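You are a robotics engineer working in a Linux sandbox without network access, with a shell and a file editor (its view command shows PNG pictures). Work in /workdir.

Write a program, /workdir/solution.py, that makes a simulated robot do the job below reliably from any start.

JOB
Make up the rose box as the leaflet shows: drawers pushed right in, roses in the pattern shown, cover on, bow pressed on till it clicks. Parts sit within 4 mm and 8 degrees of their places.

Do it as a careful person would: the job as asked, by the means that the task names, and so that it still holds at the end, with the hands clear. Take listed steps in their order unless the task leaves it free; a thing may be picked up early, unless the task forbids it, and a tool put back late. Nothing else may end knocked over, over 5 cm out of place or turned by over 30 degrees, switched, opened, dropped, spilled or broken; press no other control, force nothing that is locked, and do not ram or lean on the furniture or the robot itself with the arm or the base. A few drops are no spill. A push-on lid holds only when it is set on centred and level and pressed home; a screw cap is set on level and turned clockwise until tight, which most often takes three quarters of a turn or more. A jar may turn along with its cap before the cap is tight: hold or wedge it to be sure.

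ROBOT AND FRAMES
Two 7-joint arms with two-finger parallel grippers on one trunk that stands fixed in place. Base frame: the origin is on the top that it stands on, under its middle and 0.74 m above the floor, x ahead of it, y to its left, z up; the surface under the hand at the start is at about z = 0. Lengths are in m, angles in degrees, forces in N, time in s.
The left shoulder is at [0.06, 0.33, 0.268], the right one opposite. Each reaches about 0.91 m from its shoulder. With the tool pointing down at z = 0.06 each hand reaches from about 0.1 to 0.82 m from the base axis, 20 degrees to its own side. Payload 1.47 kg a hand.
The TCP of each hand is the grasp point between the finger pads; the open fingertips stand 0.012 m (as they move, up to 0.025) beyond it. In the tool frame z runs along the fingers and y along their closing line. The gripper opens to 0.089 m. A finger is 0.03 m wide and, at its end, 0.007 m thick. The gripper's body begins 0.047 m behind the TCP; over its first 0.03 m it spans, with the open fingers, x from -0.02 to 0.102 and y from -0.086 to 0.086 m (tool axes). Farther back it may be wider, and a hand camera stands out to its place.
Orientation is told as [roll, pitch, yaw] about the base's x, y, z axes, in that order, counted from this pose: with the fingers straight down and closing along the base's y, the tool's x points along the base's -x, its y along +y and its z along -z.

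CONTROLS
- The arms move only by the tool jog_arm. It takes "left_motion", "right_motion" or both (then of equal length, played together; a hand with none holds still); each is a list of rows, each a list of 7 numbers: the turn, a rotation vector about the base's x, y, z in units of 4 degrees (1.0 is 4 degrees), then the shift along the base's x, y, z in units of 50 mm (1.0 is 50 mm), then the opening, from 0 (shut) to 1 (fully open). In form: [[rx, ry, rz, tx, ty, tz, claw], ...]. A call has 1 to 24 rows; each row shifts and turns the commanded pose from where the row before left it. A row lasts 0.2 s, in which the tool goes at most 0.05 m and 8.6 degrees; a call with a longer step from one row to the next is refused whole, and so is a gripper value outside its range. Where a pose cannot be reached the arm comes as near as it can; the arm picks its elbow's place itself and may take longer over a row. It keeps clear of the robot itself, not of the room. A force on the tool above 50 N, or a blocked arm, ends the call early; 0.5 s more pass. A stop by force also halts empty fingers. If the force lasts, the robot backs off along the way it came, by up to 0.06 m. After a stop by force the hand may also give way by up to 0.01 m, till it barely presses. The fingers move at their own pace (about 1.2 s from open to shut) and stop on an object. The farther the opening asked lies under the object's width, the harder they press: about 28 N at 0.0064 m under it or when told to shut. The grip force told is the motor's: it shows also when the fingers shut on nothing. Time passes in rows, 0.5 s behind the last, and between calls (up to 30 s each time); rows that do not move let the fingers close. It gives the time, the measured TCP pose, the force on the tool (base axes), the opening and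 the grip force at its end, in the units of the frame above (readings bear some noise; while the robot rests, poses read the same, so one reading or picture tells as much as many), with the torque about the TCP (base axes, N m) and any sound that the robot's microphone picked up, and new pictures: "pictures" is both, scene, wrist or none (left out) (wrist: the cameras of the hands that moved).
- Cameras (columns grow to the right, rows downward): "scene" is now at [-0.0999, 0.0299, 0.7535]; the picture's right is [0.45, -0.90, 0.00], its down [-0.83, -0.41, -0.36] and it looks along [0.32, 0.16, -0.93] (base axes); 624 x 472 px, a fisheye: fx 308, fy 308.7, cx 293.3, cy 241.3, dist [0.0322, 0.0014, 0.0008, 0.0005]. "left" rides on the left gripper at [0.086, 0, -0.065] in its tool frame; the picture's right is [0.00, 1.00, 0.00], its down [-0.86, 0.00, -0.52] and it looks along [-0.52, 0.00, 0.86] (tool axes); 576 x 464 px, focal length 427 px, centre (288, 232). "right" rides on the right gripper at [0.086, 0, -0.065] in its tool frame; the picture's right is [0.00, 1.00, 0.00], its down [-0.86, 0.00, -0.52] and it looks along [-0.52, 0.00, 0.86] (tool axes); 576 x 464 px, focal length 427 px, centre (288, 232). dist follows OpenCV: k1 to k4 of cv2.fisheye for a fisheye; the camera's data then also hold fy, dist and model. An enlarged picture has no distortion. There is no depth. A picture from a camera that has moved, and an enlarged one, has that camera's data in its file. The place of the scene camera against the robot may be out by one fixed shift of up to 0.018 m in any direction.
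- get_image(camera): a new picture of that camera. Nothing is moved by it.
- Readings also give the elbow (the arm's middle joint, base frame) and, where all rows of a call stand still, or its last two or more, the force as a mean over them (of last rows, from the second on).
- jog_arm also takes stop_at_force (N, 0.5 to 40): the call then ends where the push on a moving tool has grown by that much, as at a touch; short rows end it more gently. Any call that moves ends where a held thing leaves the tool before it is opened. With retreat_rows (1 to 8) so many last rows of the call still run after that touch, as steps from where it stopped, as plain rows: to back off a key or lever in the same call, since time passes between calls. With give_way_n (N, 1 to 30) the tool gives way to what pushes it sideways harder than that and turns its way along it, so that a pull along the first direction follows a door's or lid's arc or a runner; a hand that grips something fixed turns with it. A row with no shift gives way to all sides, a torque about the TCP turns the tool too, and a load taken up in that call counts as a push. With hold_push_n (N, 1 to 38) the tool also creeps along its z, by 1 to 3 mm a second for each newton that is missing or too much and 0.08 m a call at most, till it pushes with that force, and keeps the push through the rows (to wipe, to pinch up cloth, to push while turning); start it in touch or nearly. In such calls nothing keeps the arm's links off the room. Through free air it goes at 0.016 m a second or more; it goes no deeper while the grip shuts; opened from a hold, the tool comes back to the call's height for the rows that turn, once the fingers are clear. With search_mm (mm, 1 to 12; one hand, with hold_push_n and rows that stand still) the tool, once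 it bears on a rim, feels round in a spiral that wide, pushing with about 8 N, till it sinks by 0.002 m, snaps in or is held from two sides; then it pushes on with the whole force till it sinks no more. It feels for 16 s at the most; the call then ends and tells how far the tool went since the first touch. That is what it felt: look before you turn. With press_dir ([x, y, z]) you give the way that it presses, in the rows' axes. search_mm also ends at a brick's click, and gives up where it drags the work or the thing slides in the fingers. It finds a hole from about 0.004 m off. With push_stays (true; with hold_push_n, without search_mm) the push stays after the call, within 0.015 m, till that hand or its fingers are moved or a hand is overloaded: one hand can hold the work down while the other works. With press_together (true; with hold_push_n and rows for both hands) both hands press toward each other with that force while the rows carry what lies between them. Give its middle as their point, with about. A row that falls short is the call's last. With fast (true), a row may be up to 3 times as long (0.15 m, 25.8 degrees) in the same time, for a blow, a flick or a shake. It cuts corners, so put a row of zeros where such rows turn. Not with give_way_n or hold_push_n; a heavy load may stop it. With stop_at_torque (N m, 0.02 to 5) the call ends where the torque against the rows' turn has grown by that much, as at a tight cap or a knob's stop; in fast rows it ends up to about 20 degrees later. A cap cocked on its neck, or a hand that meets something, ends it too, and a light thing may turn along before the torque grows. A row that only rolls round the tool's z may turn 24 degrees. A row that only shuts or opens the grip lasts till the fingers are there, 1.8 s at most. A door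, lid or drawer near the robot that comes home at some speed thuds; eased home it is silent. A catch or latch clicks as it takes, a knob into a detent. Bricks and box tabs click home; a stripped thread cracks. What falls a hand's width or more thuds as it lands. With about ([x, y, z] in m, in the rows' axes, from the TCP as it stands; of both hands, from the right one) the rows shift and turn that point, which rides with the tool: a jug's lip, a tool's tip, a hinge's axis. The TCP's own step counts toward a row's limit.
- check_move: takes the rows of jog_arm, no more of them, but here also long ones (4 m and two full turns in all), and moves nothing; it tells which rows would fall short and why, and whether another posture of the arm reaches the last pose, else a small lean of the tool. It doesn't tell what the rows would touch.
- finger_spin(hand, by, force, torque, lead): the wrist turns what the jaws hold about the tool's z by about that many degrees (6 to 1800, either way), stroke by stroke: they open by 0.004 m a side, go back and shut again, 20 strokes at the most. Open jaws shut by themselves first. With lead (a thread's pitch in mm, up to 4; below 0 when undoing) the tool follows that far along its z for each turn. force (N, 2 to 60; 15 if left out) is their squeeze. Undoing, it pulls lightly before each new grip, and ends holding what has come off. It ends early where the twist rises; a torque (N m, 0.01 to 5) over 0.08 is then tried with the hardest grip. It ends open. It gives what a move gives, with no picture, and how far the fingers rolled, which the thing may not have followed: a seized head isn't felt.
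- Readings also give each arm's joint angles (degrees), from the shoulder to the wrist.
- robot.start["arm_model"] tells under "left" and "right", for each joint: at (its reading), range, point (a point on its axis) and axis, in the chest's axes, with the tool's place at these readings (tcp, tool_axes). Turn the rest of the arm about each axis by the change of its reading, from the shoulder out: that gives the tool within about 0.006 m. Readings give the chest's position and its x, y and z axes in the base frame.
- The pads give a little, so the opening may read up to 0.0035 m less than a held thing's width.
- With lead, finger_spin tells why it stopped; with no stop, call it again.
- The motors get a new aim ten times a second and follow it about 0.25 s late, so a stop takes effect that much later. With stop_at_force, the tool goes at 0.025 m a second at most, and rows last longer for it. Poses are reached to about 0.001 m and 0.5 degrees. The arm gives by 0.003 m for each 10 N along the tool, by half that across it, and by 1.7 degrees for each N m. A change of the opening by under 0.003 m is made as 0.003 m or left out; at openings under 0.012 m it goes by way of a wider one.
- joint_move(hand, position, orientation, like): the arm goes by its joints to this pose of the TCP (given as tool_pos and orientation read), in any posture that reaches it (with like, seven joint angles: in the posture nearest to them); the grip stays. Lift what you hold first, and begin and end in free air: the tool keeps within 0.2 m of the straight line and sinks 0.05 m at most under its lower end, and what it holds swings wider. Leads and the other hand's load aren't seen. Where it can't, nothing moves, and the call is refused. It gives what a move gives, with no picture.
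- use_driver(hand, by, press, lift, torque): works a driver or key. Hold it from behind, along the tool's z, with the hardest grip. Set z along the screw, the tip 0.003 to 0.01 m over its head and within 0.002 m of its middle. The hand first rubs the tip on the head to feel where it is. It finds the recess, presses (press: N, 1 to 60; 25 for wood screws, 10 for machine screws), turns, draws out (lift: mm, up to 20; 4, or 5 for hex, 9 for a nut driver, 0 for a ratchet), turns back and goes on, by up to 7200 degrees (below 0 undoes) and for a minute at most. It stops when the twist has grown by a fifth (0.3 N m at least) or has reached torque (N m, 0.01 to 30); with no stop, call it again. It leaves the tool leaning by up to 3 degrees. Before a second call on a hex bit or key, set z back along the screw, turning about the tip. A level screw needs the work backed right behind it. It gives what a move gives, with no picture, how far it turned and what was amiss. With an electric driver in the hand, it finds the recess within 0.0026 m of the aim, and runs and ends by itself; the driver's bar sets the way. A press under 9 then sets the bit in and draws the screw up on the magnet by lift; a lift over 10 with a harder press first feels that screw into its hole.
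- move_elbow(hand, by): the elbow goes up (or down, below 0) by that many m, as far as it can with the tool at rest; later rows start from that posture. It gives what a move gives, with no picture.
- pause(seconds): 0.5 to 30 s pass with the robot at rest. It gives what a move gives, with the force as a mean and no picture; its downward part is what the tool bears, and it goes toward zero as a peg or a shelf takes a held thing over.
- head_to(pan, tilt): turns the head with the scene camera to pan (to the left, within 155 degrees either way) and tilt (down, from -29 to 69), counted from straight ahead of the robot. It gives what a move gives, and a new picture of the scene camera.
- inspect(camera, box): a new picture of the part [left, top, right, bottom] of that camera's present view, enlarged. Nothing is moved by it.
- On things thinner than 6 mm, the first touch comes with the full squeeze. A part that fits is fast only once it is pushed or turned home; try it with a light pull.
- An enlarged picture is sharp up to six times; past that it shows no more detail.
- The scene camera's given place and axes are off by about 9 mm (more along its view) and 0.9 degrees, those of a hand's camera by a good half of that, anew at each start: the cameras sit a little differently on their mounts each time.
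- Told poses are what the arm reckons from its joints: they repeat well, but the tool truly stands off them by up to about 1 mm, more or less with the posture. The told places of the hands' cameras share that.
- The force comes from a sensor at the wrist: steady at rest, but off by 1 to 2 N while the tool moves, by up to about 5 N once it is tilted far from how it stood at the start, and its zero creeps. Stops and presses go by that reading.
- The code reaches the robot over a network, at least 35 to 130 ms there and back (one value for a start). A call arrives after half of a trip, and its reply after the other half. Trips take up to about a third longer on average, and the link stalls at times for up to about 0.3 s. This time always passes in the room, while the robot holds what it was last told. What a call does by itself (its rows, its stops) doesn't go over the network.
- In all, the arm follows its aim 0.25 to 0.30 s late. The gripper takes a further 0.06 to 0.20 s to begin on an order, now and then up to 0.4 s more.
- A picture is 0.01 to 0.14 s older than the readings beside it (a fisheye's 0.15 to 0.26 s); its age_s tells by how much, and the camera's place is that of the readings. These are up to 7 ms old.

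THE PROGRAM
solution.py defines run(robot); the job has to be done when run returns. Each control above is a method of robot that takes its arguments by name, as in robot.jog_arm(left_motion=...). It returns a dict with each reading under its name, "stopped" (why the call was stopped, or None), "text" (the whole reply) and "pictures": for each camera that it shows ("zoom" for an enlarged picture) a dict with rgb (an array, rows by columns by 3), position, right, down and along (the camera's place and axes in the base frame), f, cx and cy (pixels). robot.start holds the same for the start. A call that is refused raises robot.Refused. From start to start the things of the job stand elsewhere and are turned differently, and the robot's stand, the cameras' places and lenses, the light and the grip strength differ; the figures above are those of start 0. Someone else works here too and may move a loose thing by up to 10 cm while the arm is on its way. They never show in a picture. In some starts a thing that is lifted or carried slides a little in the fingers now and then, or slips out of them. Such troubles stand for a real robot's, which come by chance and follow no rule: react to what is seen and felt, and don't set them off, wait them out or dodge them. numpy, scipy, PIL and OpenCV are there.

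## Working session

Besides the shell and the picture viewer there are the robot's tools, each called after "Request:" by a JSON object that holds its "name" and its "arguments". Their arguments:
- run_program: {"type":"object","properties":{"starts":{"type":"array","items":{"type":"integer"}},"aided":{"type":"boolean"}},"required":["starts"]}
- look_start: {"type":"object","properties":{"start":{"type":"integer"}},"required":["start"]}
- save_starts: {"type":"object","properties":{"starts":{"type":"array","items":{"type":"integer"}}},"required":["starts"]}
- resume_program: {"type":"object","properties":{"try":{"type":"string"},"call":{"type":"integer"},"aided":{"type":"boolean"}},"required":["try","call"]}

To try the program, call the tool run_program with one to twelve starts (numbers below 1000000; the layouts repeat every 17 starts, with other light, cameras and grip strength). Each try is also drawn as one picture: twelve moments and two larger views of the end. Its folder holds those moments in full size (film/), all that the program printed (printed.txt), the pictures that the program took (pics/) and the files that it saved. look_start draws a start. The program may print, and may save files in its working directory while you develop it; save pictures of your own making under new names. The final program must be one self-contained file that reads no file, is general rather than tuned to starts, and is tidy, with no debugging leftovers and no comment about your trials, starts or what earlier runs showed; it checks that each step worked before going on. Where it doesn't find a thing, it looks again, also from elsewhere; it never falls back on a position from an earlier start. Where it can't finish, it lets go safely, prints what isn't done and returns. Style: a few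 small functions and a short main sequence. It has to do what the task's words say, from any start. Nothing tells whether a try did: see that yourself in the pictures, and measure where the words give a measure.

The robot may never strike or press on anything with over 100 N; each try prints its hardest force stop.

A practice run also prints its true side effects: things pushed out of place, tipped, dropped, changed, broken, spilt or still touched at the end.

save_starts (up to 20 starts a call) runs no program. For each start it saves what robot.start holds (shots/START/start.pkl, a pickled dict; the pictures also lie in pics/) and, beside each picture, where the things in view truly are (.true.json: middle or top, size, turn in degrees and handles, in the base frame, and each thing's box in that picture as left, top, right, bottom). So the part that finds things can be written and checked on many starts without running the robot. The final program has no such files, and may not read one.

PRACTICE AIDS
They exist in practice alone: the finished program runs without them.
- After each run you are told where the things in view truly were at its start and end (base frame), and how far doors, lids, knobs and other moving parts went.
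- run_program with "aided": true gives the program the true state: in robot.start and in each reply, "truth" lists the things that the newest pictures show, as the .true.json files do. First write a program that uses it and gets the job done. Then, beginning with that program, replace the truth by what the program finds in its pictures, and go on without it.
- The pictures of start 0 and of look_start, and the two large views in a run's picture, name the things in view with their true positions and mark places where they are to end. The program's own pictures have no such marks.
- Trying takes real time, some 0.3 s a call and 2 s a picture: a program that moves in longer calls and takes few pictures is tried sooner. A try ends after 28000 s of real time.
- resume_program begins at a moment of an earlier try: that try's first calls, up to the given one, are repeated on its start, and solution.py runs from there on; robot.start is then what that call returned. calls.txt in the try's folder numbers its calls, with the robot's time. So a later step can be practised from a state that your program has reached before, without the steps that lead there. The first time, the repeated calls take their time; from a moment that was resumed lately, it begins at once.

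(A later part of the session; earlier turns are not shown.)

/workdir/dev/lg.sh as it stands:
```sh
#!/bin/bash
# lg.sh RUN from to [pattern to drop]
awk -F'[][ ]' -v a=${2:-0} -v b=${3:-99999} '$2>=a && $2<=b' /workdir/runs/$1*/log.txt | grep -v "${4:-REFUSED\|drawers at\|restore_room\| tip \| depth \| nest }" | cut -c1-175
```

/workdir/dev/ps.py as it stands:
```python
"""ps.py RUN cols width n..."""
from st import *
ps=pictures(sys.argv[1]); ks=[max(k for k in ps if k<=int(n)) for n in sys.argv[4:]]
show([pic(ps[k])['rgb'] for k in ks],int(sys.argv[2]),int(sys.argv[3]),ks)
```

Request:
{"name": "run_program", "arguments": {"starts": [23,17,18,19,20,22,24,25,28,29,30,31], "aided": true}}

```text
start 23: the program ran to its end; ended at 970 s after 550 calls; force stops 0; side effects: none; picture: runs/038_start23/film.png
truly, at the start (base frame, m): rose box middle [0.256, -0.053, 0.037], turned -93.0 degrees; soap drawer middle [0.43, -0.129, 0.015], turned -170.0 degrees; soap drawer middle [0.607, -0.296, 0.015], turned 141.0 degrees; soap rose middle [0.529, 0.236, 0.034], turned 149.0 degrees; soap rose middle [0.436, 0.163, 0.038], turned -87.0 degrees; soap rose middle [0.439, 0.105, 0.038], turned -87.0 degrees; soap rose middle [0.482, 0.311, 0.031], turned -17.0 degrees; soap rose middle [0.378, 0.16, 0.038], turned -87.0 degrees; soap rose middle [0.381, 0.103, 0.038], turned -87.0 degrees; soap rose middle [0.308, 0.4, 0.016], turned 3.0 degrees; soap rose middle [0.32, 0.158, 0.038], turned -87.0 degrees; soap rose middle [0.323, 0.1, 0.038], turned -87.0 degrees; soap rose middle [0.117, 0.226, 0.031], turned 178.0 degrees; soap rose middle [0.262, 0.155, 0.038], turned -87.0 degrees; soap rose middle [0.265, 0.097, 0.038], turned -87.0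 degrees; clear cover middle [0.291, -0.309, 0.037], turned -1.0 degrees
truly, at the end (base frame, m): rose box middle [0.263, -0.056, 0.037], turned -93.0 degrees; soap drawer middle [0.228, -0.005, 0.019], turned -93.0 degrees; soap drawer middle [0.223, -0.105, 0.019], turned -93.0 degrees; soap rose middle [0.214, -0.029, 0.078], turned 180.0 degrees; soap rose middle [0.211, -0.078, 0.078], turned -89.0 degrees; soap rose middle [0.209, -0.129, 0.078], turned -106.0 degrees; soap rose middle [0.261, -0.081, 0.078], turned -78.0 degrees; soap rose middle [0.259, -0.131, 0.078], turned -93.0 degrees; soap rose middle [0.216, 0.021, 0.078], turned -104.0 degrees; soap rose middle [0.316, 0.016, 0.078], turned -8.0 degrees; soap rose middle [0.266, 0.018, 0.078], turned -90.0 degrees; soap rose middle [0.264, -0.031, 0.078], turned -93.0 degrees; soap rose middle [0.309, -0.134, 0.078], turned -109.0 degrees; soap rose middle [0.313, -0.034, 0.078], turned -119.0 degrees; soap rose middle [0.311, -0.083, 0.078], turned -75.0 degrees; clear cover middle [0.264, -0.056, 0.103], turned 87.0 degrees
Looking again: a red rose is not where it was.
Looking again: the fingers met something above a red rose.
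The rose box is made up.
[550] END real 1173s cpu 290s

start 17: the program ran to its end; ended at 949 s after 552 calls; force stops 0; side effects: none; picture: runs/038_start17/film.png
truly, at the start (base frame, m): rose box middle [0.251, -0.096, 0.037], turned 9.0 degrees; soap drawer middle [0.429, -0.133, 0.015], turned -175.0 degrees; soap drawer middle [0.508, -0.317, 0.015], turned -174.0 degrees; soap rose middle [0.392, 0.299, 0.031], turned 35.0 degrees; soap rose middle [0.34, 0.134, 0.038], turned -95.0 degrees; soap rose middle [0.335, 0.076, 0.038], turned -95.0 degrees; soap rose middle [0.288, 0.197, 0.038], turned -95.0 degrees; soap rose middle [0.283, 0.14, 0.038], turned -95.0 degrees; soap rose middle [0.277, 0.082, 0.038], turned -95.0 degrees; soap rose middle [0.225, 0.145, 0.038], turned -95.0 degrees; soap rose middle [0.219, 0.087, 0.038], turned -95.0 degrees; soap rose middle [0.306, 0.283, 0.031], turned -19.0 degrees; soap rose middle [0.167, 0.15, 0.038], turned -95.0 degrees; soap rose middle [0.162, 0.093, 0.038], turned -95.0 degrees; clear cover middle [0.302, -0.296, 0.037], turned -1.0 degrees; dotted bow middle [0.438, 0.062, 0.015], turned 39.0 degrees
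truly, at the end (base frame, m): rose box middle [0.257, -0.088, 0.037], turned 12.0 degrees; soap rose middle [0.282, -0.083, 0.078], turned -11.0 degrees; soap rose middle [0.184, -0.104, 0.078], turned -124.0 degrees; soap rose middle [0.233, -0.093, 0.078], turned -67.0 degrees; soap rose middle [0.243, -0.142, 0.078], turned -123.0 degrees; soap rose middle [0.223, -0.045, 0.078], turned -95.0 degrees; soap rose middle [0.272, -0.035, 0.078], turned -63.0 degrees; soap rose middle [0.174, -0.055, 0.078], turned -151.0 degrees; soap rose middle [0.331, -0.073, 0.078], turned -125.0 degrees; soap rose middle [0.195, -0.153, 0.078], turned -20.0 degrees; soap rose middle [0.32, -0.024, 0.078], turned -7.0 degrees; soap rose middle [0.292, -0.132, 0.078], turned -93.0 degrees; soap rose middle [0.341, -0.122, 0.078], turned -94.0 degrees; clear cover middle [0.258, -0.089, 0.103], turned -168.0 degrees; dotted bow middle [0.258, -0.089, 0.135], turned 53.0 degrees; tester bar middle [0.3, -0.715, 0.017], turned -90.0 degrees
Looking again: a cover is not where it was.
Looking again: a drawer had to be worked free.
The rose box is made up.
[552] END real 961s cpu 94s

start 18: the program ran to its end; ended at 693 s after 438 calls; force stops 0; side effects: none; picture: runs/038_start18/film.png
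truly, at the start (base frame, m): rose box middle [0.255, -0.076, 0.037], turned 147.0 degrees; soap drawer middle [0.451, -0.103, 0.015], turned 165.0 degrees; soap drawer middle [0.522, -0.332, 0.015], turned 170.0 degrees; soap rose middle [0.448, 0.314, 0.031], turned -12.0 degrees; soap rose middle [0.446, 0.165, 0.038], turned -89.0 degrees; soap rose middle [0.447, 0.107, 0.038], turned -89.0 degrees; soap rose middle [0.388, 0.222, 0.038], turned -89.0 degrees; soap rose middle [0.388, 0.164, 0.038], turned -89.0 degrees; soap rose middle [0.389, 0.106, 0.038], turned -89.0 degrees; soap rose middle [0.33, 0.221, 0.038], turned -89.0 degrees; soap rose middle [0.33, 0.163, 0.038], turned -89.0 degrees; soap rose middle [0.331, 0.105, 0.038], turned -89.0 degrees; soap rose middle [0.053, 0.168, 0.031], turned -18.0 degrees; soap rose middle [0.19, 0.168, 0.031], turned 110.0 degrees; soap rose middle [0.273, 0.104, 0.038], turned -89.0 degrees; clear cover middle [0.322, -0.302, 0.037], turned 0.0 degrees
truly, at the end (base frame, m): rose box middle [0.253, -0.073, 0.037], turned 149.0 degrees; soap rose middle [0.291, -0.154, 0.078], turned -49.0 degrees; soap rose middle [0.257, -0.017, 0.078], turned -121.0 degrees; soap rose middle [0.215, 0.01, 0.078], turned -92.0 degrees; soap rose middle [0.3, -0.043, 0.078], turned -106.0 degrees; soap rose middle [0.189, -0.034, 0.078], turned -91.0 degrees; soap rose middle [0.343, -0.069, 0.078], turned -61.0 degrees; soap rose middle [0.231, -0.059, 0.078], turned -46.0 degrees; soap rose middle [0.317, -0.111, 0.078], turned -46.0 degrees; soap rose middle [0.274, -0.086, 0.078], turned -67.0 degrees; soap rose middle [0.163, -0.076, 0.078], turned -5.0 degrees; soap rose middle [0.248, -0.129, 0.078], turned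 108.0 degrees; soap rose middle [0.205, -0.102, 0.078], turned -134.0 degrees; clear cover middle [0.253, -0.072, 0.103], turned -31.0 degrees; dotted bow middle [0.253, -0.072, 0.135], turned -97.0 degrees; tester bar middle [0.3, -0.715, 0.017], turned -90.0 degrees
The rose box is made up.
[438] END real 697s cpu 41s

start 19: the program ran to its end; ended at 1088 s after 733 calls; force stops 0; side effects: none; picture: runs/038_start19/film.png
truly, at the start (base frame, m): rose box middle [0.311, -0.097, 0.037], turned -89.0 degrees; soap drawer middle [0.493, -0.175, 0.015], turned -180.0 degrees; soap drawer middle [0.528, -0.34, 0.015], turned -178.0 degrees; soap rose middle [0.467, 0.242, 0.031], turned -55.0 degrees; soap rose middle [0.351, 0.111, 0.038], turned -99.0 degrees; soap rose middle [0.342, 0.054, 0.038], turned -99.0 degrees; soap rose middle [0.302, 0.177, 0.038], turned -99.0 degrees; soap rose middle [0.293, 0.12, 0.038], turned -99.0 degrees; soap rose middle [0.285, 0.062, 0.038], turned -99.0 degrees; soap rose middle [0.379, 0.269, 0.031], turned 111.0 degrees; soap rose middle [0.236, 0.128, 0.038], turned -99.0 degrees; soap rose middle [0.227, 0.071, 0.038], turned -99.0 degrees; soap rose middle [0.187, 0.194, 0.038], turned -99.0 degrees; soap rose middle [0.179, 0.137, 0.038], turned -99.0 degrees; soap rose middle [0.17, 0.08, 0.038], turned -99.0 degrees; clear cover middle [0.329, -0.316, 0.037], turned 2.0 degrees
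truly, at the end (base frame, m): rose box middle [0.315, -0.1, 0.037], turned -94.0 degrees; soap drawer middle [0.275, -0.147, 0.019], turned -94.0 degrees; soap drawer middle [0.281, -0.047, 0.019], turned -94.0 degrees; soap rose middle [0.37, -0.028, 0.078], turned -80.0 degrees; soap rose middle [0.366, -0.077, 0.078], turned -108.0 degrees; soap rose middle [0.363, -0.127, 0.078], turned -80.0 degrees; soap rose middle [0.314, -0.124, 0.078], turned -116.0 degrees; soap rose middle [0.32, -0.025, 0.078], turned -80.0 degrees; soap rose middle [0.318, -0.074, 0.078], turned -113.0 degrees; soap rose middle [0.36, -0.177, 0.078], turned 107.0 degrees; soap rose middle [0.31, -0.174, 0.078], turned -106.0 degrees; soap rose middle [0.271, -0.021, 0.078], turned -141.0 degrees; soap rose middle [0.272, -0.094, 0.09], turned -77.0 degrees; soap rose middle [0.264, -0.121, 0.078], turned -138.0 degrees; soap rose middle [0.261, -0.171, 0.078], turned -130.0 degrees; clear cover middle [0.316, -0.099, 0.103], turned 86.0 degrees
Looking again: a part does not go to its seat.
Looking again: a part does not go to its seat.
Looking again: the cover does not go down.
Looking again: the cover does not go down.
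The rose box is made up.
[733] END real 1331s cpu 111s

start 20: the program ran to its end; ended at 1179 s after 653 calls; force stops 0; side effects: none; picture: runs/038_start20/film.png
truly, at the start (base frame, m): rose box middle [0.303, -0.075, 0.037], turned -92.0 degrees; soap drawer middle [0.474, -0.119, 0.015], turned -167.0 degrees; soap drawer middle [0.52, -0.313, 0.015], turned 142.0 degrees; soap rose middle [0.507, 0.294, 0.031], turned -5.0 degrees; soap rose middle [0.422, 0.153, 0.038], turned -90.0 degrees; soap rose middle [0.422, 0.095, 0.038], turned -90.0 degrees; soap rose middle [0.421, 0.27, 0.031], turned 2.0 degrees; soap rose middle [0.364, 0.153, 0.038], turned -90.0 degrees; soap rose middle [0.364, 0.095, 0.038], turned -90.0 degrees; soap rose middle [0.306, 0.211, 0.038], turned -90.0 degrees; soap rose middle [0.306, 0.153, 0.038], turned -90.0 degrees; soap rose middle [0.306, 0.095, 0.038], turned -90.0 degrees; soap rose middle [0.333, 0.283, 0.031], turned 3.0 degrees; soap rose middle [0.135, 0.096, 0.031], turned 43.0 degrees; soap rose middle [0.248, 0.095, 0.038], turned -90.0 degrees; clear cover middle [0.338, -0.306, 0.037], turned -1.0 degrees
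truly, at the end (base frame, m): rose box middle [0.315, -0.073, 0.037], turned -93.0 degrees; soap drawer middle [0.28, -0.022, 0.019], turned -93.0 degrees; soap drawer middle [0.275, -0.121, 0.019], turned -93.0 degrees; soap rose middle [0.266, -0.046, 0.078], turned -15.0 degrees; soap rose middle [0.264, -0.096, 0.078], turned -63.0 degrees; soap rose middle [0.261, -0.146, 0.078], turned -94.0 degrees; soap rose middle [0.361, -0.15, 0.078], turned -1.0 degrees; soap rose middle [0.311, -0.148, 0.078], turned -108.0 degrees; soap rose middle [0.316, -0.049, 0.078], turned -122.0 degrees; soap rose middle [0.314, -0.099, 0.078], turned -77.0 degrees; soap rose middle [0.318, 0.002, 0.078], turned -92.0 degrees; soap rose middle [0.364, -0.101, 0.078], turned -76.0 degrees; soap rose middle [0.369, -0.001, 0.078], turned -1.0 degrees; soap rose middle [0.366, -0.051, 0.078], turned 42.0 degrees; soap rose middle [0.268, 0.003, 0.078], turned -27.0 degrees; clear cover middle [0.315, -0.074, 0.103], turned 87.0 degrees
Looking again: a red rose is not where it was.
Looking again: the fingers met something above a purple rose.
Looking again: a red rose is not where it was.
Looking again: the left hand has lost hold of the red rose.
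Looking again: the left hand has lost hold of the red rose.
Looking again: the left hand has lost hold of the red rose.
The rose box is made up.
[653] END real 1446s cpu 467s

start 22: the program ran to its end; ended at 819 s after 507 calls; force stops 0; side effects: none; picture: runs/038_start22/film.png
truly, at the start (base frame, m): rose box middle [0.28, 0.318, 0.037], turned -92.0 degrees; soap drawer middle [0.416, 0.139, 0.015], turned 176.0 degrees; soap drawer middle [0.557, 0.074, 0.015], turned -163.0 degrees; soap rose middle [0.497, 0.609, 0.031], turned 95.0 degrees; soap rose middle [0.408, 0.562, 0.038], turned -89.0 degrees; soap rose middle [0.409, 0.504, 0.038], turned -89.0 degrees; soap rose middle [0.283, 0.692, 0.031], turned -22.0 degrees; soap rose middle [0.35, 0.561, 0.038], turned -89.0 degrees; soap rose middle [0.35, 0.475, 0.038], turned -73.0 degrees; soap rose middle [0.291, 0.618, 0.038], turned -89.0 degrees; soap rose middle [0.292, 0.56, 0.038], turned -89.0 degrees; soap rose middle [0.293, 0.502, 0.038], turned -89.0 degrees; soap rose middle [0.234, 0.559, 0.038], turned -89.0 degrees; clear cover middle [0.25, 0.086, 0.037], turned 1.0 degrees; dotted bow middle [0.438, 0.364, 0.015], turned -89.0 degrees; rose tester bottle middle [0.361, -0.046, 0.037], turned -90.0 degrees
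truly, at the end (base frame, m): rose box middle [0.286, 0.315, 0.037], turned -89.0 degrees; soap drawer middle [0.248, 0.365, 0.019], turned -89.0 degrees; soap drawer middle [0.249, 0.264, 0.019], turned -89.0 degrees; soap rose middle [0.337, 0.24, 0.078], turned 97.0 degrees; soap rose middle [0.237, 0.289, 0.078], turned -33.0 degrees; soap rose middle [0.235, 0.389, 0.078], turned -43.0 degrees; soap rose middle [0.286, 0.289, 0.078], turned -72.0 degrees; soap rose middle [0.285, 0.39, 0.078], turned -88.0 degrees; soap rose middle [0.287, 0.339, 0.078], turned -78.0 degrees; soap rose middle [0.236, 0.338, 0.078], turned -148.0 degrees; soap rose middle [0.336, 0.34, 0.078], turned -74.0 degrees; soap rose middle [0.237, 0.239, 0.078], turned -89.0 degrees; soap rose middle [0.335, 0.39, 0.078], turned 58.0 degrees; soap rose middle [0.287, 0.24, 0.078], turned -118.0 degrees; soap rose middle [0.336, 0.29, 0.078], turned 3.0 degrees; clear cover middle [0.287, 0.314, 0.103], turned 91.0 degrees
Looking again: a drawer is not where it was.
The rose box is made up.
[507] END real 834s cpu 69s

start 24: the program ran to its end; ended at 672 s after 425 calls; force stops 0; side effects: none; picture: runs/038_start24/film.png
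truly, at the start (base frame, m): rose box middle [0.296, 0.344, 0.037], turned 11.0 degrees; soap drawer middle [0.486, 0.244, 0.015], turned 170.0 degrees; soap drawer middle [0.426, 0.085, 0.015], turned -174.0 degrees; soap rose middle [0.422, 0.611, 0.038], turned -90.0 degrees; soap rose middle [0.422, 0.553, 0.038], turned -90.0 degrees; soap rose middle [0.422, 0.495, 0.038], turned -90.0 degrees; soap rose middle [0.417, 0.691, 0.031], turned 8.0 degrees; soap rose middle [0.364, 0.553, 0.038], turned -90.0 degrees; soap rose middle [0.306, 0.611, 0.038], turned -90.0 degrees; soap rose middle [0.306, 0.553, 0.038], turned -90.0 degrees; soap rose middle [0.306, 0.495, 0.038], turned -90.0 degrees; soap rose middle [0.271, 0.693, 0.031], turned 118.0 degrees; soap rose middle [0.087, 0.515, 0.031], turned -1.0 degrees; clear cover middle [0.225, 0.108, 0.037], turned -9.0 degrees; dotted bow middle [0.475, 0.384, 0.015], turned -105.0 degrees; rose tester bottle middle [0.361, -0.046, 0.037], turned -90.0 degrees
truly, at the end (base frame, m): rose box middle [0.298, 0.359, 0.037], turned 9.0 degrees; soap drawer middle [0.353, 0.33, 0.019], turned 9.0 degrees; soap drawer middle [0.255, 0.315, 0.019], turned 9.0 degrees; soap rose middle [0.28, 0.306, 0.078], turned -82.0 degrees; soap rose middle [0.33, 0.313, 0.078], turned -67.0 degrees; soap rose middle [0.232, 0.297, 0.078], turned -96.0 degrees; soap rose middle [0.216, 0.397, 0.078], turned -89.0 degrees; soap rose middle [0.224, 0.348, 0.078], turned -97.0 degrees; soap rose middle [0.38, 0.321, 0.078], turned -112.0 degrees; soap rose middle [0.323, 0.362, 0.078], turned -66.0 degrees; soap rose middle [0.372, 0.37, 0.078], turned -96.0 degrees; soap rose middle [0.273, 0.355, 0.078], turned -146.0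 degrees; soap rose middle [0.364, 0.42, 0.078], turned 66.0 degrees; soap rose middle [0.266, 0.404, 0.078], turned -52.0 degrees; soap rose middle [0.315, 0.412, 0.078], turned 9.0 degrees; clear cover middle [0.298, 0.359, 0.103], turned 9.0 degrees
The rose box is made up.
[425] END real 700s cpu 50s

start 25: the program ran to its end; ended at 1364 s after 786 calls; force stops 1, the hardest at 66 N; side effects: tb leaflet was pushed out of place; picture: runs/038_start25/film.png
truly, at the start (base frame, m): rose box middle [0.278, 0.308, 0.037], turned 7.0 degrees; soap drawer middle [0.419, 0.111, 0.015], turned 175.0 degrees; soap drawer middle [0.498, 0.082, 0.015], turned -180.0 degrees; soap rose middle [0.493, 0.61, 0.031], turned 123.0 degrees; soap rose middle [0.422, 0.553, 0.038], turned -90.0 degrees; soap rose middle [0.422, 0.318, 0.016], turned 118.0 degrees; soap rose middle [0.364, 0.611, 0.038], turned -90.0 degrees; soap rose middle [0.364, 0.553, 0.038], turned -90.0 degrees; soap rose middle [0.281, 0.714, 0.031], turned 172.0 degrees; soap rose middle [0.306, 0.553, 0.038], turned -90.0 degrees; soap rose middle [0.306, 0.495, 0.038], turned -90.0 degrees; soap rose middle [0.133, 0.64, 0.031], turned -32.0 degrees; soap rose middle [0.248, 0.553, 0.038], turned -90.0 degrees; clear cover middle [0.242, 0.103, 0.037], turned -5.0 degrees; dotted bow middle [0.467, 0.305, 0.015], turned 161.0 degrees; lilac tester bottle middle [0.315, -0.046, 0.037], turned -90.0 degrees
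truly, at the end (base frame, m): rose box middle [0.277, 0.288, 0.037], turned -16.0 degrees; soap drawer middle [0.316, 0.238, 0.019], turned -16.0 degrees; soap drawer middle [0.22, 0.266, 0.019], turned -16.0 degrees; soap rose middle [0.22, 0.357, 0.078], turned 123.0 degrees; soap rose middle [0.288, 0.233, 0.078], turned -78.0 degrees; soap rose middle [0.316, 0.329, 0.078], turned 138.0 degrees; soap rose middle [0.24, 0.248, 0.078], turned -94.0 degrees; soap rose middle [0.206, 0.309, 0.078], turned -93.0 degrees; soap rose middle [0.192, 0.261, 0.078], turned -93.0 degrees; soap rose middle [0.302, 0.281, 0.078], turned 93.0 degrees; soap rose middle [0.267, 0.343, 0.078], turned 87.0 degrees; soap rose middle [0.336, 0.219, 0.078], turned -137.0 degrees; soap rose middle [0.363, 0.315, 0.078], turned -32.0 degrees; soap rose middle [0.35, 0.267, 0.078], turned -62.0 degrees; soap rose middle [0.253, 0.295, 0.078], turned -170.0 degrees; clear cover middle [0.277, 0.287, 0.103], turned 164.0 degrees
Looking again: the place for the cover is not free.
Looking again: the right arm was held up.
Looking again: the right hand has lost hold of the drawer.
Looking again: the box has been moved.
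[431]    text: stopped (right hand): the force on the tool passed its limit at 66 N (the readings are from after the stop); the commanded pose is now the measured one
Looking again: the right arm was held up.
Looking again: a red rose is not where it was.
The rose box is made up.
[786] END real 1503s cpu 182s

start 28: the program ran to its end; ended at 656 s after 417 calls; force stops 0; side effects: none; picture: runs/038_start28/film.png
truly, at the start (base frame, m): rose box middle [0.289, -0.066, 0.037], turned -91.0 degrees; soap drawer middle [0.486, -0.163, 0.015], turned 171.0 degrees; soap drawer middle [0.526, -0.309, 0.015], turned 149.0 degrees; soap rose middle [0.457, 0.2, 0.038], turned -97.0 degrees; soap rose middle [0.451, 0.143, 0.038], turned -97.0 degrees; soap rose middle [0.444, 0.085, 0.038], turned -97.0 degrees; soap rose middle [0.4, 0.207, 0.038], turned -97.0 degrees; soap rose middle [0.393, 0.15, 0.038], turned -97.0 degrees; soap rose middle [0.386, 0.092, 0.038], turned -97.0 degrees; soap rose middle [0.387, 0.309, 0.031], turned 30.0 degrees; soap rose middle [0.335, 0.156, 0.038], turned -97.0 degrees; soap rose middle [0.329, 0.099, 0.038], turned -97.0 degrees; soap rose middle [0.153, 0.235, 0.031], turned -71.0 degrees; soap rose middle [0.093, 0.139, 0.031], turned -94.0 degrees; soap rose middle [0.119, 0.052, 0.031], turned 27.0 degrees; clear cover middle [0.316, -0.302, 0.037], turned 8.0 degrees
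truly, at the end (base frame, m): rose box middle [0.297, -0.067, 0.037], turned -93.0 degrees; soap drawer middle [0.262, -0.015, 0.019], turned -93.0 degrees; soap drawer middle [0.257, -0.114, 0.019], turned -93.0 degrees; soap rose middle [0.248, -0.039, 0.078], turned -71.0 degrees; soap rose middle [0.245, -0.089, 0.078], turned -99.0 degrees; soap rose middle [0.243, -0.139, 0.078], turned -114.0 degrees; soap rose middle [0.295, -0.091, 0.078], turned -72.0 degrees; soap rose middle [0.293, -0.142, 0.078], turned -113.0 degrees; soap rose middle [0.251, 0.011, 0.078], turned -117.0 degrees; soap rose middle [0.343, -0.144, 0.078], turned 27.0 degrees; soap rose middle [0.301, 0.008, 0.078], turned -54.0 degrees; soap rose middle [0.298, -0.042, 0.078], turned -73.0 degrees; soap rose middle [0.35, 0.006, 0.078], turned -104.0 degrees; soap rose middle [0.348, -0.044, 0.078], turned -156.0 degrees; soap rose middle [0.345, -0.094, 0.078], turned 23.0 degrees; clear cover middle [0.297, -0.068, 0.103], turned 87.0 degrees
The rose box is made up.
[417] END real 643s cpu 31s

start 29: the program ran to its end; ended at 680 s after 429 calls; force stops 0; side effects: none; picture: runs/038_start29/film.png
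truly, at the start (base frame, m): rose box middle [0.309, -0.08, 0.037], turned -91.0 degrees; soap drawer middle [0.483, -0.133, 0.015], turned 172.0 degrees; soap drawer middle [0.56, -0.308, 0.015], turned 91.0 degrees; soap rose middle [0.422, 0.211, 0.038], turned -90.0 degrees; soap rose middle [0.422, 0.153, 0.038], turned -90.0 degrees; soap rose middle [0.422, 0.095, 0.038], turned -90.0 degrees; soap rose middle [0.364, 0.211, 0.038], turned -90.0 degrees; soap rose middle [0.364, 0.153, 0.038], turned -90.0 degrees; soap rose middle [0.364, 0.095, 0.038], turned -90.0 degrees; soap rose middle [0.306, 0.211, 0.038], turned -90.0 degrees; soap rose middle [0.306, 0.153, 0.038], turned -90.0 degrees; soap rose middle [0.306, 0.095, 0.038], turned -90.0 degrees; soap rose middle [0.345, 0.341, 0.031], turned 8.0 degrees; soap rose middle [0.077, 0.095, 0.031], turned -18.0 degrees; soap rose middle [0.174, -0.013, 0.031], turned 30.0 degrees; clear cover middle [0.303, -0.305, 0.037], turned 169.0 degrees
truly, at the end (base frame, m): rose box middle [0.322, -0.08, 0.037], turned -91.0 degrees; soap drawer middle [0.285, -0.03, 0.019], turned -91.0 degrees; soap drawer middle [0.284, -0.129, 0.019], turned -91.0 degrees; soap rose middle [0.273, -0.054, 0.078], turned -60.0 degrees; soap rose middle [0.272, -0.105, 0.078], turned -90.0 degrees; soap rose middle [0.272, -0.155, 0.078], turned -106.0 degrees; soap rose middle [0.322, -0.105, 0.078], turned -59.0 degrees; soap rose middle [0.321, -0.155, 0.078], turned -105.0 degrees; soap rose middle [0.273, -0.005, 0.078], turned -106.0 degrees; soap rose middle [0.371, -0.156, 0.078], turned -75.0 degrees; soap rose middle [0.323, -0.005, 0.078], turned -91.0 degrees; soap rose middle [0.323, -0.055, 0.078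], turned -105.0 degrees; soap rose middle [0.373, -0.006, 0.078], turned 6.0 degrees; soap rose middle [0.372, -0.055, 0.078], turned 27.0 degrees; soap rose middle [0.371, -0.105, 0.078], turned -46.0 degrees; clear cover middle [0.323, -0.081, 0.103], turned 89.0 degrees
Looking again: the fingers met something above a red rose.
The rose box is made up.
[429] END real 703s cpu 38s

start 30: the program ran to its end; ended at 639 s after 403 calls; force stops 0; side effects: none; picture: runs/038_start30/film.png
truly, at the start (base frame, m): rose box middle [0.292, -0.07, 0.037], turned 84.0 degrees; soap drawer middle [0.462, -0.143, 0.015], turned -65.0 degrees; soap drawer middle [0.537, -0.325, 0.015], turned 35.0 degrees; soap rose middle [0.454, 0.233, 0.038], turned -82.0 degrees; soap rose middle [0.462, 0.176, 0.038], turned -82.0 degrees; soap rose middle [0.47, 0.118, 0.038], turned -82.0 degrees; soap rose middle [0.49, 0.311, 0.031], turned 92.0 degrees; soap rose middle [0.405, 0.167, 0.038], turned -82.0 degrees; soap rose middle [0.413, 0.11, 0.038], turned -82.0 degrees; soap rose middle [0.347, 0.159, 0.038], turned -82.0 degrees; soap rose middle [0.355, 0.102, 0.038], turned -82.0 degrees; soap rose middle [0.073, 0.118, 0.031], turned -159.0 degrees; soap rose middle [0.29, 0.151, 0.038], turned -82.0 degrees; soap rose middle [0.216, 0.099, 0.031], turned -88.0 degrees; clear cover middle [0.327, -0.311, 0.037], turned -6.0 degrees; dotted bow middle [0.452, -0.02, 0.015], turned -87.0 degrees
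truly, at the end (base frame, m): rose box middle [0.277, -0.068, 0.037], turned 84.0 degrees; soap rose middle [0.325, -0.098, 0.078], turned -74.0 degrees; soap rose middle [0.33, -0.048, 0.078], turned -96.0 degrees; soap rose middle [0.335, 0.002, 0.078], turned -117.0 degrees; soap rose middle [0.28, -0.043, 0.078], turned 30.0 degrees; soap rose middle [0.285, 0.006, 0.078], turned -91.0 degrees; soap rose middle [0.32, -0.148, 0.078], turned -85.0 degrees; soap rose middle [0.221, -0.138, 0.078], turned 148.0 degrees; soap rose middle [0.27, -0.143, 0.078], turned -88.0 degrees; soap rose middle [0.275, -0.093, 0.078], turned -86.0 degrees; soap rose middle [0.236, 0.012, 0.078], turned -104.0 degrees; soap rose middle [0.225, -0.088, 0.078], turned -41.0 degrees; soap rose middle [0.231, -0.038, 0.078], turned -94.0 degrees; clear cover middle [0.277, -0.069, 0.103], turned -96.0 degrees; dotted bow middle [0.277, -0.069, 0.135], turned -63.0 degrees; header card middle [0.468, -0.515, 0.069], turned -90.0 degrees
The rose box is made up.
[403] END real 639s cpu 34s

start 31: the program ran to its end; ended at 718 s after 482 calls; force stops 0; side effects: none; picture: runs/038_start31/film.png
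truly, at the start (base frame, m): rose box middle [0.248, -0.077, 0.037], turned -98.0 degrees; soap drawer middle [0.414, -0.141, 0.015], turned 11.0 degrees; soap drawer middle [0.516, -0.28, 0.015], turned -176.0 degrees; soap rose middle [0.495, 0.214, 0.038], turned -90.0 degrees; soap rose middle [0.495, 0.156, 0.038], turned -90.0 degrees; soap rose middle [0.495, 0.098, 0.038], turned -90.0 degrees; soap rose middle [0.392, 0.296, 0.031], turned 30.0 degrees; soap rose middle [0.437, 0.156, 0.038], turned -90.0 degrees; soap rose middle [0.437, 0.098, 0.038], turned -90.0 degrees; soap rose middle [0.313, 0.33, 0.031], turned -42.0 degrees; soap rose middle [0.379, 0.156, 0.038], turned -90.0 degrees; soap rose middle [0.379, 0.098, 0.038], turned -90.0 degrees; soap rose middle [0.072, 0.231, 0.031], turned 94.0 degrees; soap rose middle [0.321, 0.156, 0.038], turned -90.0 degrees; soap rose middle [0.189, 0.145, 0.031], turned 116.0 degrees; clear cover middle [0.323, -0.317, 0.037], turned 1.0 degrees
truly, at the end (base frame, m): rose box middle [0.254, -0.081, 0.037], turned -90.0 degrees; soap drawer middle [0.217, -0.031, 0.019], turned -90.0 degrees; soap drawer middle [0.216, -0.131, 0.019], turned -90.0 degrees; soap rose middle [0.204, -0.055, 0.078], turned -80.0 degrees; soap rose middle [0.204, -0.105, 0.078], turned -97.0 degrees; soap rose middle [0.204, -0.155, 0.078], turned -113.0 degrees; soap rose middle [0.304, -0.155, 0.078], turned -30.0 degrees; soap rose middle [0.254, -0.156, 0.078], turned -86.0 degrees; soap rose middle [0.204, -0.006, 0.078], turned -102.0 degrees; soap rose middle [0.254, -0.105, 0.078], turned -58.0 degrees; soap rose middle [0.254, -0.006, 0.078], turned -84.0 degrees; soap rose middle [0.254, -0.056, 0.078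], turned -83.0 degrees; soap rose middle [0.304, -0.005, 0.078], turned 138.0 degrees; soap rose middle [0.305, -0.056, 0.078], turned -113.0 degrees; soap rose middle [0.304, -0.106, 0.078], turned 115.0 degrees; clear cover middle [0.254, -0.08, 0.103], turned 90.0 degrees
Looking again: the right hand has lost hold of the drawer.
The rose box is made up.
[482] END real 726s cpu 43s
```

```bash
cd /workdir/dev; bash lg.sh 038_start19 300 760 'REFUSED\|drawers at\|restore_room\| nest ' | cut -c1-170 | head -120
```

```text
[302 437s] planted 0.5 0.96
[302 437s] == fetch [9 10] real 436 cpu 24
[302 437s] plan white(0.180,0.137,0.053 y0 s0.68)<1.3,-0.4 t0> right 10 2.2 180
[308 448s] hover white(0.177,0.137,0.053 y0 s0.63)<-2.0,-0.2 t0> [0.0007 0.0005 0.    ] 0.56
[316 459s] tip [ 1.7  0.2 66.3] [-0.4  0.  66.7] True True 2 true [ 1.5 -0.8 35.5] t0 dyaw 82.0
[318 463s] depth 0.0267 [0.2, -0.2, 0.3]
[322 467s] planted 1.5 0.86
[322 467s] == fetch [9] real 465 cpu 26
[322 467s] plan red(0.188,0.195,0.053 y0 s1.00)<0.2,-1.1 t0> left 9 2.6 150
[328 481s] hover red(0.186,0.198,0.053 y-52 t80 s0.79)<-10.6,13.8 t0> [-0.0003  0.0009  0.    ] 0.7
[329 482s] == fetch [9] real 477 cpu 29
[329 482s] plan red(0.186,0.198,0.053 y-52 t80 s0.79)<-10.6,13.8 t0> right 9 2.9 160
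[336 495s] hover red(0.186,0.198,0.053 y0 s0.92)<-2.0,1.7 t0> [ 0.0014 -0.0031  0.    ] 0.87
[337 496s] == fetch [9] real 487 cpu 30
[337 496s] plan red(0.187,0.196,0.053 y0 s0.92)<-1.3,0.1 t0> left 9 2.6 150
[343 507s] hover red(0.187,0.198,0.053 y-52 t80 s0.78)<-10.4,13.8 t0> [-0.0005  0.0008  0.    ] 0.68
[344 508s] == fetch [9] real 498 cpu 33
[344 508s] plan red(0.187,0.198,0.053 y-52 t80 s0.78)<-10.4,13.8 t0> right 9 2.9 160
[350 519s] hover red(0.186,0.198,0.053 y0 s0.93)<-2.2,1.6 t0> [ 0.0016 -0.0032  0.    ] 0.85
[351 520s] == fetch [9] real 506 cpu 33
[351 520s] plan red(0.187,0.196,0.053 y0 s0.93)<-1.4,0.0 t0> left 9 2.6 150
[357 530s] hover red(0.187,0.198,0.053 y-44 t80 s0.76)<-11.9,12.2 t0> [-0.001   0.0012  0.    ] 0.71
[358 531s] == fetch [9] real 516 cpu 36
[358 531s] plan red(0.187,0.198,0.053 y-44 t80 s0.76)<-11.9,12.2 t0> right 9 2.6 160
[364 543s] hover red(0.185,0.197,0.053 y0 s0.90)<-2.6,1.0 t0> [ 0.0021 -0.0025  0.    ] 0.9
[365 544s] == fetch [9] real 525 cpu 37
[365 544s] plan red(0.186,0.196,0.053 y0 s0.90)<-1.6,-0.2 t0> left 9 2.6 150
[371 554s] hover red(0.187,0.198,0.053 y-48 t80 s0.75)<-11.1,13.0 t0> [-0.0006  0.0013  0.    ] 0.67
[372 555s] == fetch [9] real 535 cpu 40
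[372 555s] plan red(0.187,0.198,0.053 y-48 t80 s0.75)<-11.1,13.0 t0> right 9 2.8 160
[378 567s] hover red(0.186,0.197,0.053 y0 s0.93)<-2.2,1.2 t0> [ 0.0016 -0.0025  0.    ] 0.89
[379 568s] == fetch [9] real 544 cpu 41
[379 568s] plan red(0.187,0.196,0.053 y0 s0.93)<-1.4,-0.1 t0> left 9 2.6 150
[385 579s] hover red(0.187,0.199,0.053 y-72 t80 s0.77)<-5.3,16.6 t0> [-0.0002  0.0003  0.    ] 0.72
[386 580s] == fetch [9] real 555 cpu 43
[386 580s] plan red(0.187,0.199,0.053 y-72 t80 s0.77)<-5.3,16.6 t0> left 9 3.2 140
[391 590s] hover red(0.188,0.194,0.053 y0 s0.85)<-0.1,-1.8 t0> [0.0007 0.0012 0.    ] 0.88
[392 591s] == fetch [9] real 563 cpu 44
[392 591s] plan red(0.188,0.195,0.053 y0 s0.85)<0.2,-1.2 t0> left 9 3.1 150
[396 600s] hover red(0.186,0.198,0.053 y-40 t80 s0.79)<-13.5,11.4 t0> [-0.0011  0.0011  0.    ] 0.66
[397 601s] TROUBLE a part does not go to its seat | complete:2080 < assemble:2092 < run:2131 < run:2253
[412 621s] surveyed walls [0.71, 0.48, 2.0] missing {} real 596s
[412 621s] == fetch [9] real 596 cpu 52
[412 621s] plan red(0.187,0.196,0.053 y0 s0.93)<-0.9,-0.2 t0> left 9 2.6 150
[416 629s] hover red(0.188,0.199,0.053 y-84 t80 s0.81)<-1.8,17.1 t0> [-0.0005  0.0006  0.    ] 0.69
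[417 630s] == fetch [9] real 607 cpu 55
[417 630s] plan red(0.188,0.199,0.053 y-84 t80 s0.81)<-1.8,17.1 t0> left 9 3.3 160
[422 637s] hover red(0.187,0.195,0.053 y0 s0.96)<-1.1,-0.9 t0> [0.002  0.0002 0.    ] 0.92
[423 638s] == fetch [9] real 616 cpu 56
[423 638s] plan red(0.188,0.195,0.053 y0 s0.96)<-0.1,-0.9 t0> left 9 2.9 150
[428 648s] hover red(0.188,0.199,0.053 y-84 t80 s0.82)<-1.8,17.1 t0> [-0.0002  0.0011  0.    ] 0.69
[429 649s] == fetch [9] real 629 cpu 60
[429 649s] plan red(0.188,0.199,0.053 y-84 t80 s0.82)<-1.8,17.1 t0> left 9 3.3 160
[433 656s] hover red(0.187,0.195,0.053 y0 s0.95)<-1.1,-0.9 t0> [0.0021 0.0001 0.    ] 0.93
[434 657s] == fetch [9] real 636 cpu 61
[434 657s] plan red(0.188,0.195,0.053 y0 s0.95)<-0.1,-0.8 t0> left 9 2.9 150
[439 667s] hover red(0.188,0.199,0.053 y-84 t80 s0.83)<-1.8,17.3 t0> [0.0001 0.0011 0.    ] 0.7
[440 668s] == fetch [9] real 647 cpu 64
[440 668s] plan red(0.188,0.199,0.053 y-84 t80 s0.83)<-1.8,17.3 t0> left 9 3.3 160
[444 674s] hover red(0.187,0.195,0.053 y0 s0.96)<-1.1,-0.9 t0> [ 0.0022 -0.0001  0.    ] 0.91
[445 675s] == fetch [9] real 653 cpu 66
[445 675s] plan red(0.188,0.195,0.053 y0 s0.96)<-0.1,-0.9 t0> left 9 2.9 150
[450 685s] hover red(0.188,0.199,0.053 y-84 t80 s0.83)<-1.8,17.5 t0> [-0.0001  0.0005  0.    ] 0.69
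[451 686s] == fetch [9] real 663 cpu 69
[451 686s] plan red(0.188,0.199,0.053 y-84 t80 s0.83)<-1.8,17.5 t0> left 9 3.3 160
[455 692s] hover red(0.187,0.195,0.053 y0 s0.95)<-1.1,-0.9 t0> [0.002 0.    0.   ] 0.9
[456 693s] == fetch [9] real 669 cpu 70
[456 693s] plan red(0.188,0.195,0.053 y0 s0.95)<-0.2,-0.9 t0> left 9 2.9 150
[461 703s] hover red(0.188,0.199,0.053 y-84 t80 s0.82)<-1.8,17.5 t0> [-0.0001  0.0009  0.    ] 0.69
[462 704s] == fetch [9] real 679 cpu 73
[462 704s] plan red(0.188,0.199,0.053 y-84 t80 s0.82)<-1.8,17.5 t0> left 9 3.3 160
[466 710s] hover red(0.187,0.195,0.053 y0 s0.96)<-1.1,-0.9 t0> [0.0022 0.0003 0.    ] 0.92
[467 711s] == fetch [9] real 685 cpu 74
[467 711s] plan red(0.188,0.195,0.053 y0 s0.96)<0.1,-0.7 t0> left 9 2.9 150
[472 721s] hover red(0.188,0.199,0.053 y-84 t80 s0.84)<-2.0,17.4 t0> [-0.0001  0.0009  0.    ] 0.68
[473 722s] == fetch [9] real 695 cpu 78
[473 722s] plan red(0.188,0.199,0.053 y-84 t80 s0.84)<-2.0,17.4 t0> left 9 3.3 160
[477 728s] hover red(0.187,0.195,0.053 y0 s0.96)<-1.3,-0.7 t0> [ 0.0022 -0.0003  0.    ] 0.91
[478 729s] == fetch [9] real 702 cpu 79
[478 729s] plan red(0.188,0.195,0.053 y0 s0.96)<-0.2,-0.8 t0> left 9 2.9 150
[483 740s] hover red(0.188,0.199,0.053 y-84 t80 s0.83)<-1.8,17.3 t0> [-0.0001  0.0009  0.    ] 0.7
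[484 741s] == fetch [9] real 714 cpu 82
[484 741s] plan red(0.188,0.199,0.053 y-84 t80 s0.83)<-1.8,17.3 t0> left 9 3.3 160
[488 747s] hover red(0.187,0.195,0.053 y0 s0.95)<-0.8,-1.0 t0> [0.0017 0.0001 0.    ] 0.88
[489 748s] TROUBLE a part does not go to its seat | complete:2080 < assemble:2092 < run:2131 < run:2253
[504 766s] surveyed walls [0.71, 0.48, 2.0] missing {} real 740s
[504 766s] == fetch [9] real 740 cpu 88
[504 766s] plan red(0.187,0.196,0.053 y0 s0.91)<-0.6,-0.2 t0> left 9 2.6 150
[508 774s] hover red(0.187,0.199,0.053 y-84 t80 s0.81)<-2.1,17.1 t0> [0.0002 0.0011 0.    ] 0.7
[509 775s] == fetch [9] real 752 cpu 91
[509 775s] plan red(0.187,0.199,0.053 y-84 t80 s0.81)<-2.1,17.1 t0> left 9 4.2 140
[513 780s] hover red(0.187,0.198,0.053 y-56 t80 s0.77)<-8.7,13.9 t0> [-0.0027  0.0031  0.    ] 0.64
[514 782s] == fetch [9] real 759 cpu 94
[514 782s] plan red(0.187,0.198,0.053 y-56 t80 s0.77)<-8.7,13.9 t0> right 9 3.0 150
[520 794s] hover red(0.186,0.197,0.053 y0 s0.88)<-1.9,1.3 t0> [ 0.0012 -0.0029  0.    ] 0.87
[521 795s] == fetch [9] real 768 cpu 95
[521 795s] plan red(0.187,0.196,0.053 y0 s0.88)<-1.3,-0.1 t0> left 9 2.7 150
[527 806s] hover red(0.188,0.198,0.053 y-80 t80 s0.83)<-2.8,16.8 t0> [-0.0002  0.0016  0.    ] 0.67
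[528 807s] == fetch [9] real 779 cpu 98
[528 807s] plan red(0.188,0.198,0.053 y-80 t80 s0.83)<-2.8,16.8 t0> left 9 4.1 140
[532 812s] hover red(0.188,0.199,0.053 y-88 t80 s0.83)<-0.7,17.4 t0> [0.0007 0.0034 0.    ] 0.61
[540 824s] tip [-2.6 -0.1 66.4] [-29.    0.   55.6] True True 1 true [13.6  0.6 29.5] t40 dyaw -13.6
[542 828s] depth 0.0309 [0.2, -0.9, 1.2]
[546 832s] planted 1.8 0.54
[546 832s] == fetch [14] real 812 cpu 101
[546 832s] plan cover(0.330,-0.317,0.000 y2 s0.53)<1.1,-0.7 0.2> right 14 1.6 180
[553 841s] hover cover(0.328,-0.316,0.000 y2 s0.44)<-1.4,-0.5 -0.4> [0.0017 0.0003 0.    ] 0.83
[560 853s] check_box 0.0057 0.6
[560 853s] cover in hand cover(0.320,-0.083,0.208 y90 s0.13)<-0.7,-0.8 0.2> cover(0.320,-0.082,0.208 y91 s0.44)<-0.8,-0.2 0.7> true [-0.3  0.9 45.6] t0 dyaw -0.7
[570 867s] cover top 0.1275
[582 882s] cover top 0.1285
[594 896s] cover top 0.1285
[597 900s] TROUBLE the cover does not go down | put_cover:1838 < fit:2034 < fetch:2057
[611 917s] surveyed walls [0.71, 0.48, 2.0] missing {} real 973s
[614 925s] check_box 0.0059 0.47
[614 925s] cover in hand cover(0.333,-0.116,0.210 y-90 s0.13)<-0.5,5.0 0.7> cover(0.332,-0.117,0.210 y-90 s0.13)<-0.5,4.4 0.7> true [ 3.3 -0.7 45. ] t1 dyaw -0.7
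[625 940s] cover top 0.1307
[638 956s] cover top 0.1326
[652 973s] cover top 0.1314
[655 977s] TROUBLE the cover does not go down | put_cover:1838 < fit:2034 < <genexpr>:2075 < complete:2075
```

```bash
cd /workdir/dev; python3 ps.py 038_start19 4 320 326 333 531 532 540 546 560 611 2>&1 | tail -1; grep -n "def refine_rose" -A42 ../src/16_things.py; grep -n "def rose_poses" -A16 ../src/16_things.py; grep -n "def find_stem_tip" -A32 ../src/16_things.py
```

```text
205:def refine_rose(views, rose, floor):
206-    """A rose's colour, place and tilt, from a guess at its place; floor(place) is the height under it."""
207-    rose = search(views, rose_poses(rose.kind, rose.pos, floor(rose.pos)), 0.028, 0.002)[0]
208-    red, purple, green = (np.mean([view.sample(name, square(rose.pos, 8, 0.002)) for view in views])
209-                          for name in ("red", "purple", "green"))
210-    colour = "white" if max(red, purple) < 0.15 * (1 - green) else "red" if red > purple else "purple"
211-    rough = search(views, rose_poses(colour, rose.pos, floor(rose.pos)), 0.015, 0.002)[0]
212-    nods = [0] if rough.tilt < 1 else [0, 11] if rough.tilt < 100 else range(-24, 25, 12)
213-    turns = [0] if rough.tilt < 1 else np.arange(-3, 4) * (4 if rough.tilt < 170 else 26)
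214-    guesses = [replace(rough, axes=turn("Z", angle) @ rough.axes @ turn("Y", nod))
215-               for angle, nod in product(turns, nods)]
216-    return replace(search(views, guesses, 0.005, 0.0013)[0], score=rough.score)
217-
218-
219-def find_holes(view, box):
220-    """The holes of the foam that show empty, as {number: place}."""
221-    found = {}
222-    for number, hole in enumerate(box.place(HOLES)):
223-        grid = square(hole - 0.0015 * UP, 44, 0.0005)
224-        light = view.sample("light", grid)
225-        foam = view.sample("foam", grid) * view.sample("seen", grid) > 0.5
226-        if foam.mean() < 0.25:
227-            continue
228-        labels, count = ndimage.label(light < 0.55 * np.median(light[foam]))
229-        for blob in (labels == label for label in range(1, count + 1)):
230-            if not 130 < blob.sum() < 480:
231-                continue
232-            middle = grid[blob].mean(0)
233-            away = norm(grid - middle)
234-            ring = (away > 0.0065) & (away < 0.008)
235-            if norm(middle - hole) < 0.014 and away[blob].max() < 0.0068 and foam[ring].mean() > 0.7:
236-                found[number] = middle
237-    return found
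238-
239-
240-def fit_to_holes(box, holes):
241-    """The box moved onto its holes as found; they set its yaw too where they lie far enough apart."""
242-    model, found = box.place(HOLES[list(holes)]), np.array(list(holes.values()))
243-    a, b = (points[:, 0] - points[:, 0].mean() + 1j * (points[:, 1] - points[:, 1].mean()) for points in (model, found))
244-    box = box.turned(np.angle((b * a.conj()).sum(), deg=True) if abs(a).max() > 0.04 else 0)
245-    return box.moved(at_height((found - box.place(HOLES[list(holes)])).mean(0), 0))
246-
247-
198:def rose_poses(colour, place, floor, step=20):
199-    """A rose that stands at a place, with its stem in the floor if that is raised, and tipped ones."""
200-    tipped = [(tilt, way) for tilt in (80, 135) for way in range(0, 360, step)] + [(180, 0)]
201-    return [Thing(colour, at_height(place, max(floor - STEM, 0) + HEAD_TO_TIP))] + [
202-        Thing(colour, at_height(place, floor + 0.019), turn("ZY", way, tilt)) for tilt, way in tipped]
203-
204-
205-def refine_rose(views, rose, floor):
206-    """A rose's colour, place and tilt, from a guess at its place; floor(place) is the height under it."""
207-    rose = search(views, rose_poses(rose.kind, rose.pos, floor(rose.pos)), 0.028, 0.002)[0]
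208-    red, purple, green = (np.mean([view.sample(name, square(rose.pos, 8, 0.002)) for view in views])
209-                          for name in ("red", "purple", "green"))
210-    colour = "white" if max(red, purple) < 0.15 * (1 - green) else "red" if red > purple else "purple"
211-    rough = search(views, rose_poses(colour, rose.pos, floor(rose.pos)), 0.015, 0.002)[0]
212-    nods = [0] if rough.tilt < 1 else [0, 11] if rough.tilt < 100 else range(-24, 25, 12)
213-    turns = [0] if rough.tilt < 1 else np.arange(-3, 4) * (4 if rough.tilt < 170 else 26)
214-    guesses = [replace(rough, axes=turn("Z", angle) @ rough.axes @ turn("Y", nod))
286:def find_stem_tip(view, rose):
287-    """The end of a held rose's stem, a stem's length from the head and near where it should be; None if it doesn't show."""
288-    ahead = rose.place([0, 0, -0.034])
289-    ray = unit(ahead - view.eye)
290-    along = unit(np.cross(np.cross(ray, -rose.axes[:, 2]), ray))
291-    cells = square(np.zeros(3), 70, 0.0004)
292-    grid = ahead + cells[..., :1] * along + cells[..., 1:2] * np.cross(ray, along)
293-    green = cv2.morphologyEx(np.uint8(view.sample("green", grid) > 0.4), cv2.MORPH_OPEN, np.ones((4, 4)))
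294-    labels, count = ndimage.label(green)
295-    sizes = np.bincount(labels[:, 45:96].ravel(), minlength=count + 1)[1:]
296-    if not count or sizes.max() < 60:
297-        return None
298-    stem = grid[labels == sizes.argmax() + 1]
299-    lengths = stem @ along
300-    ray = unit(stem[lengths > lengths.max() - 0.003].mean(0) - view.eye)
301-    points = view.eye + np.arange(0.08, 0.2, 0.0002)[:, None] * ray
302-    misses = ((norm(points - rose.pos) - HEAD_TO_TIP + 0.0005) / 0.0015) ** 2
303-    return points[(misses + (norm(points - rose.place([0, 0, -HEAD_TO_TIP])) / 0.005) ** 2).argmin()]
```

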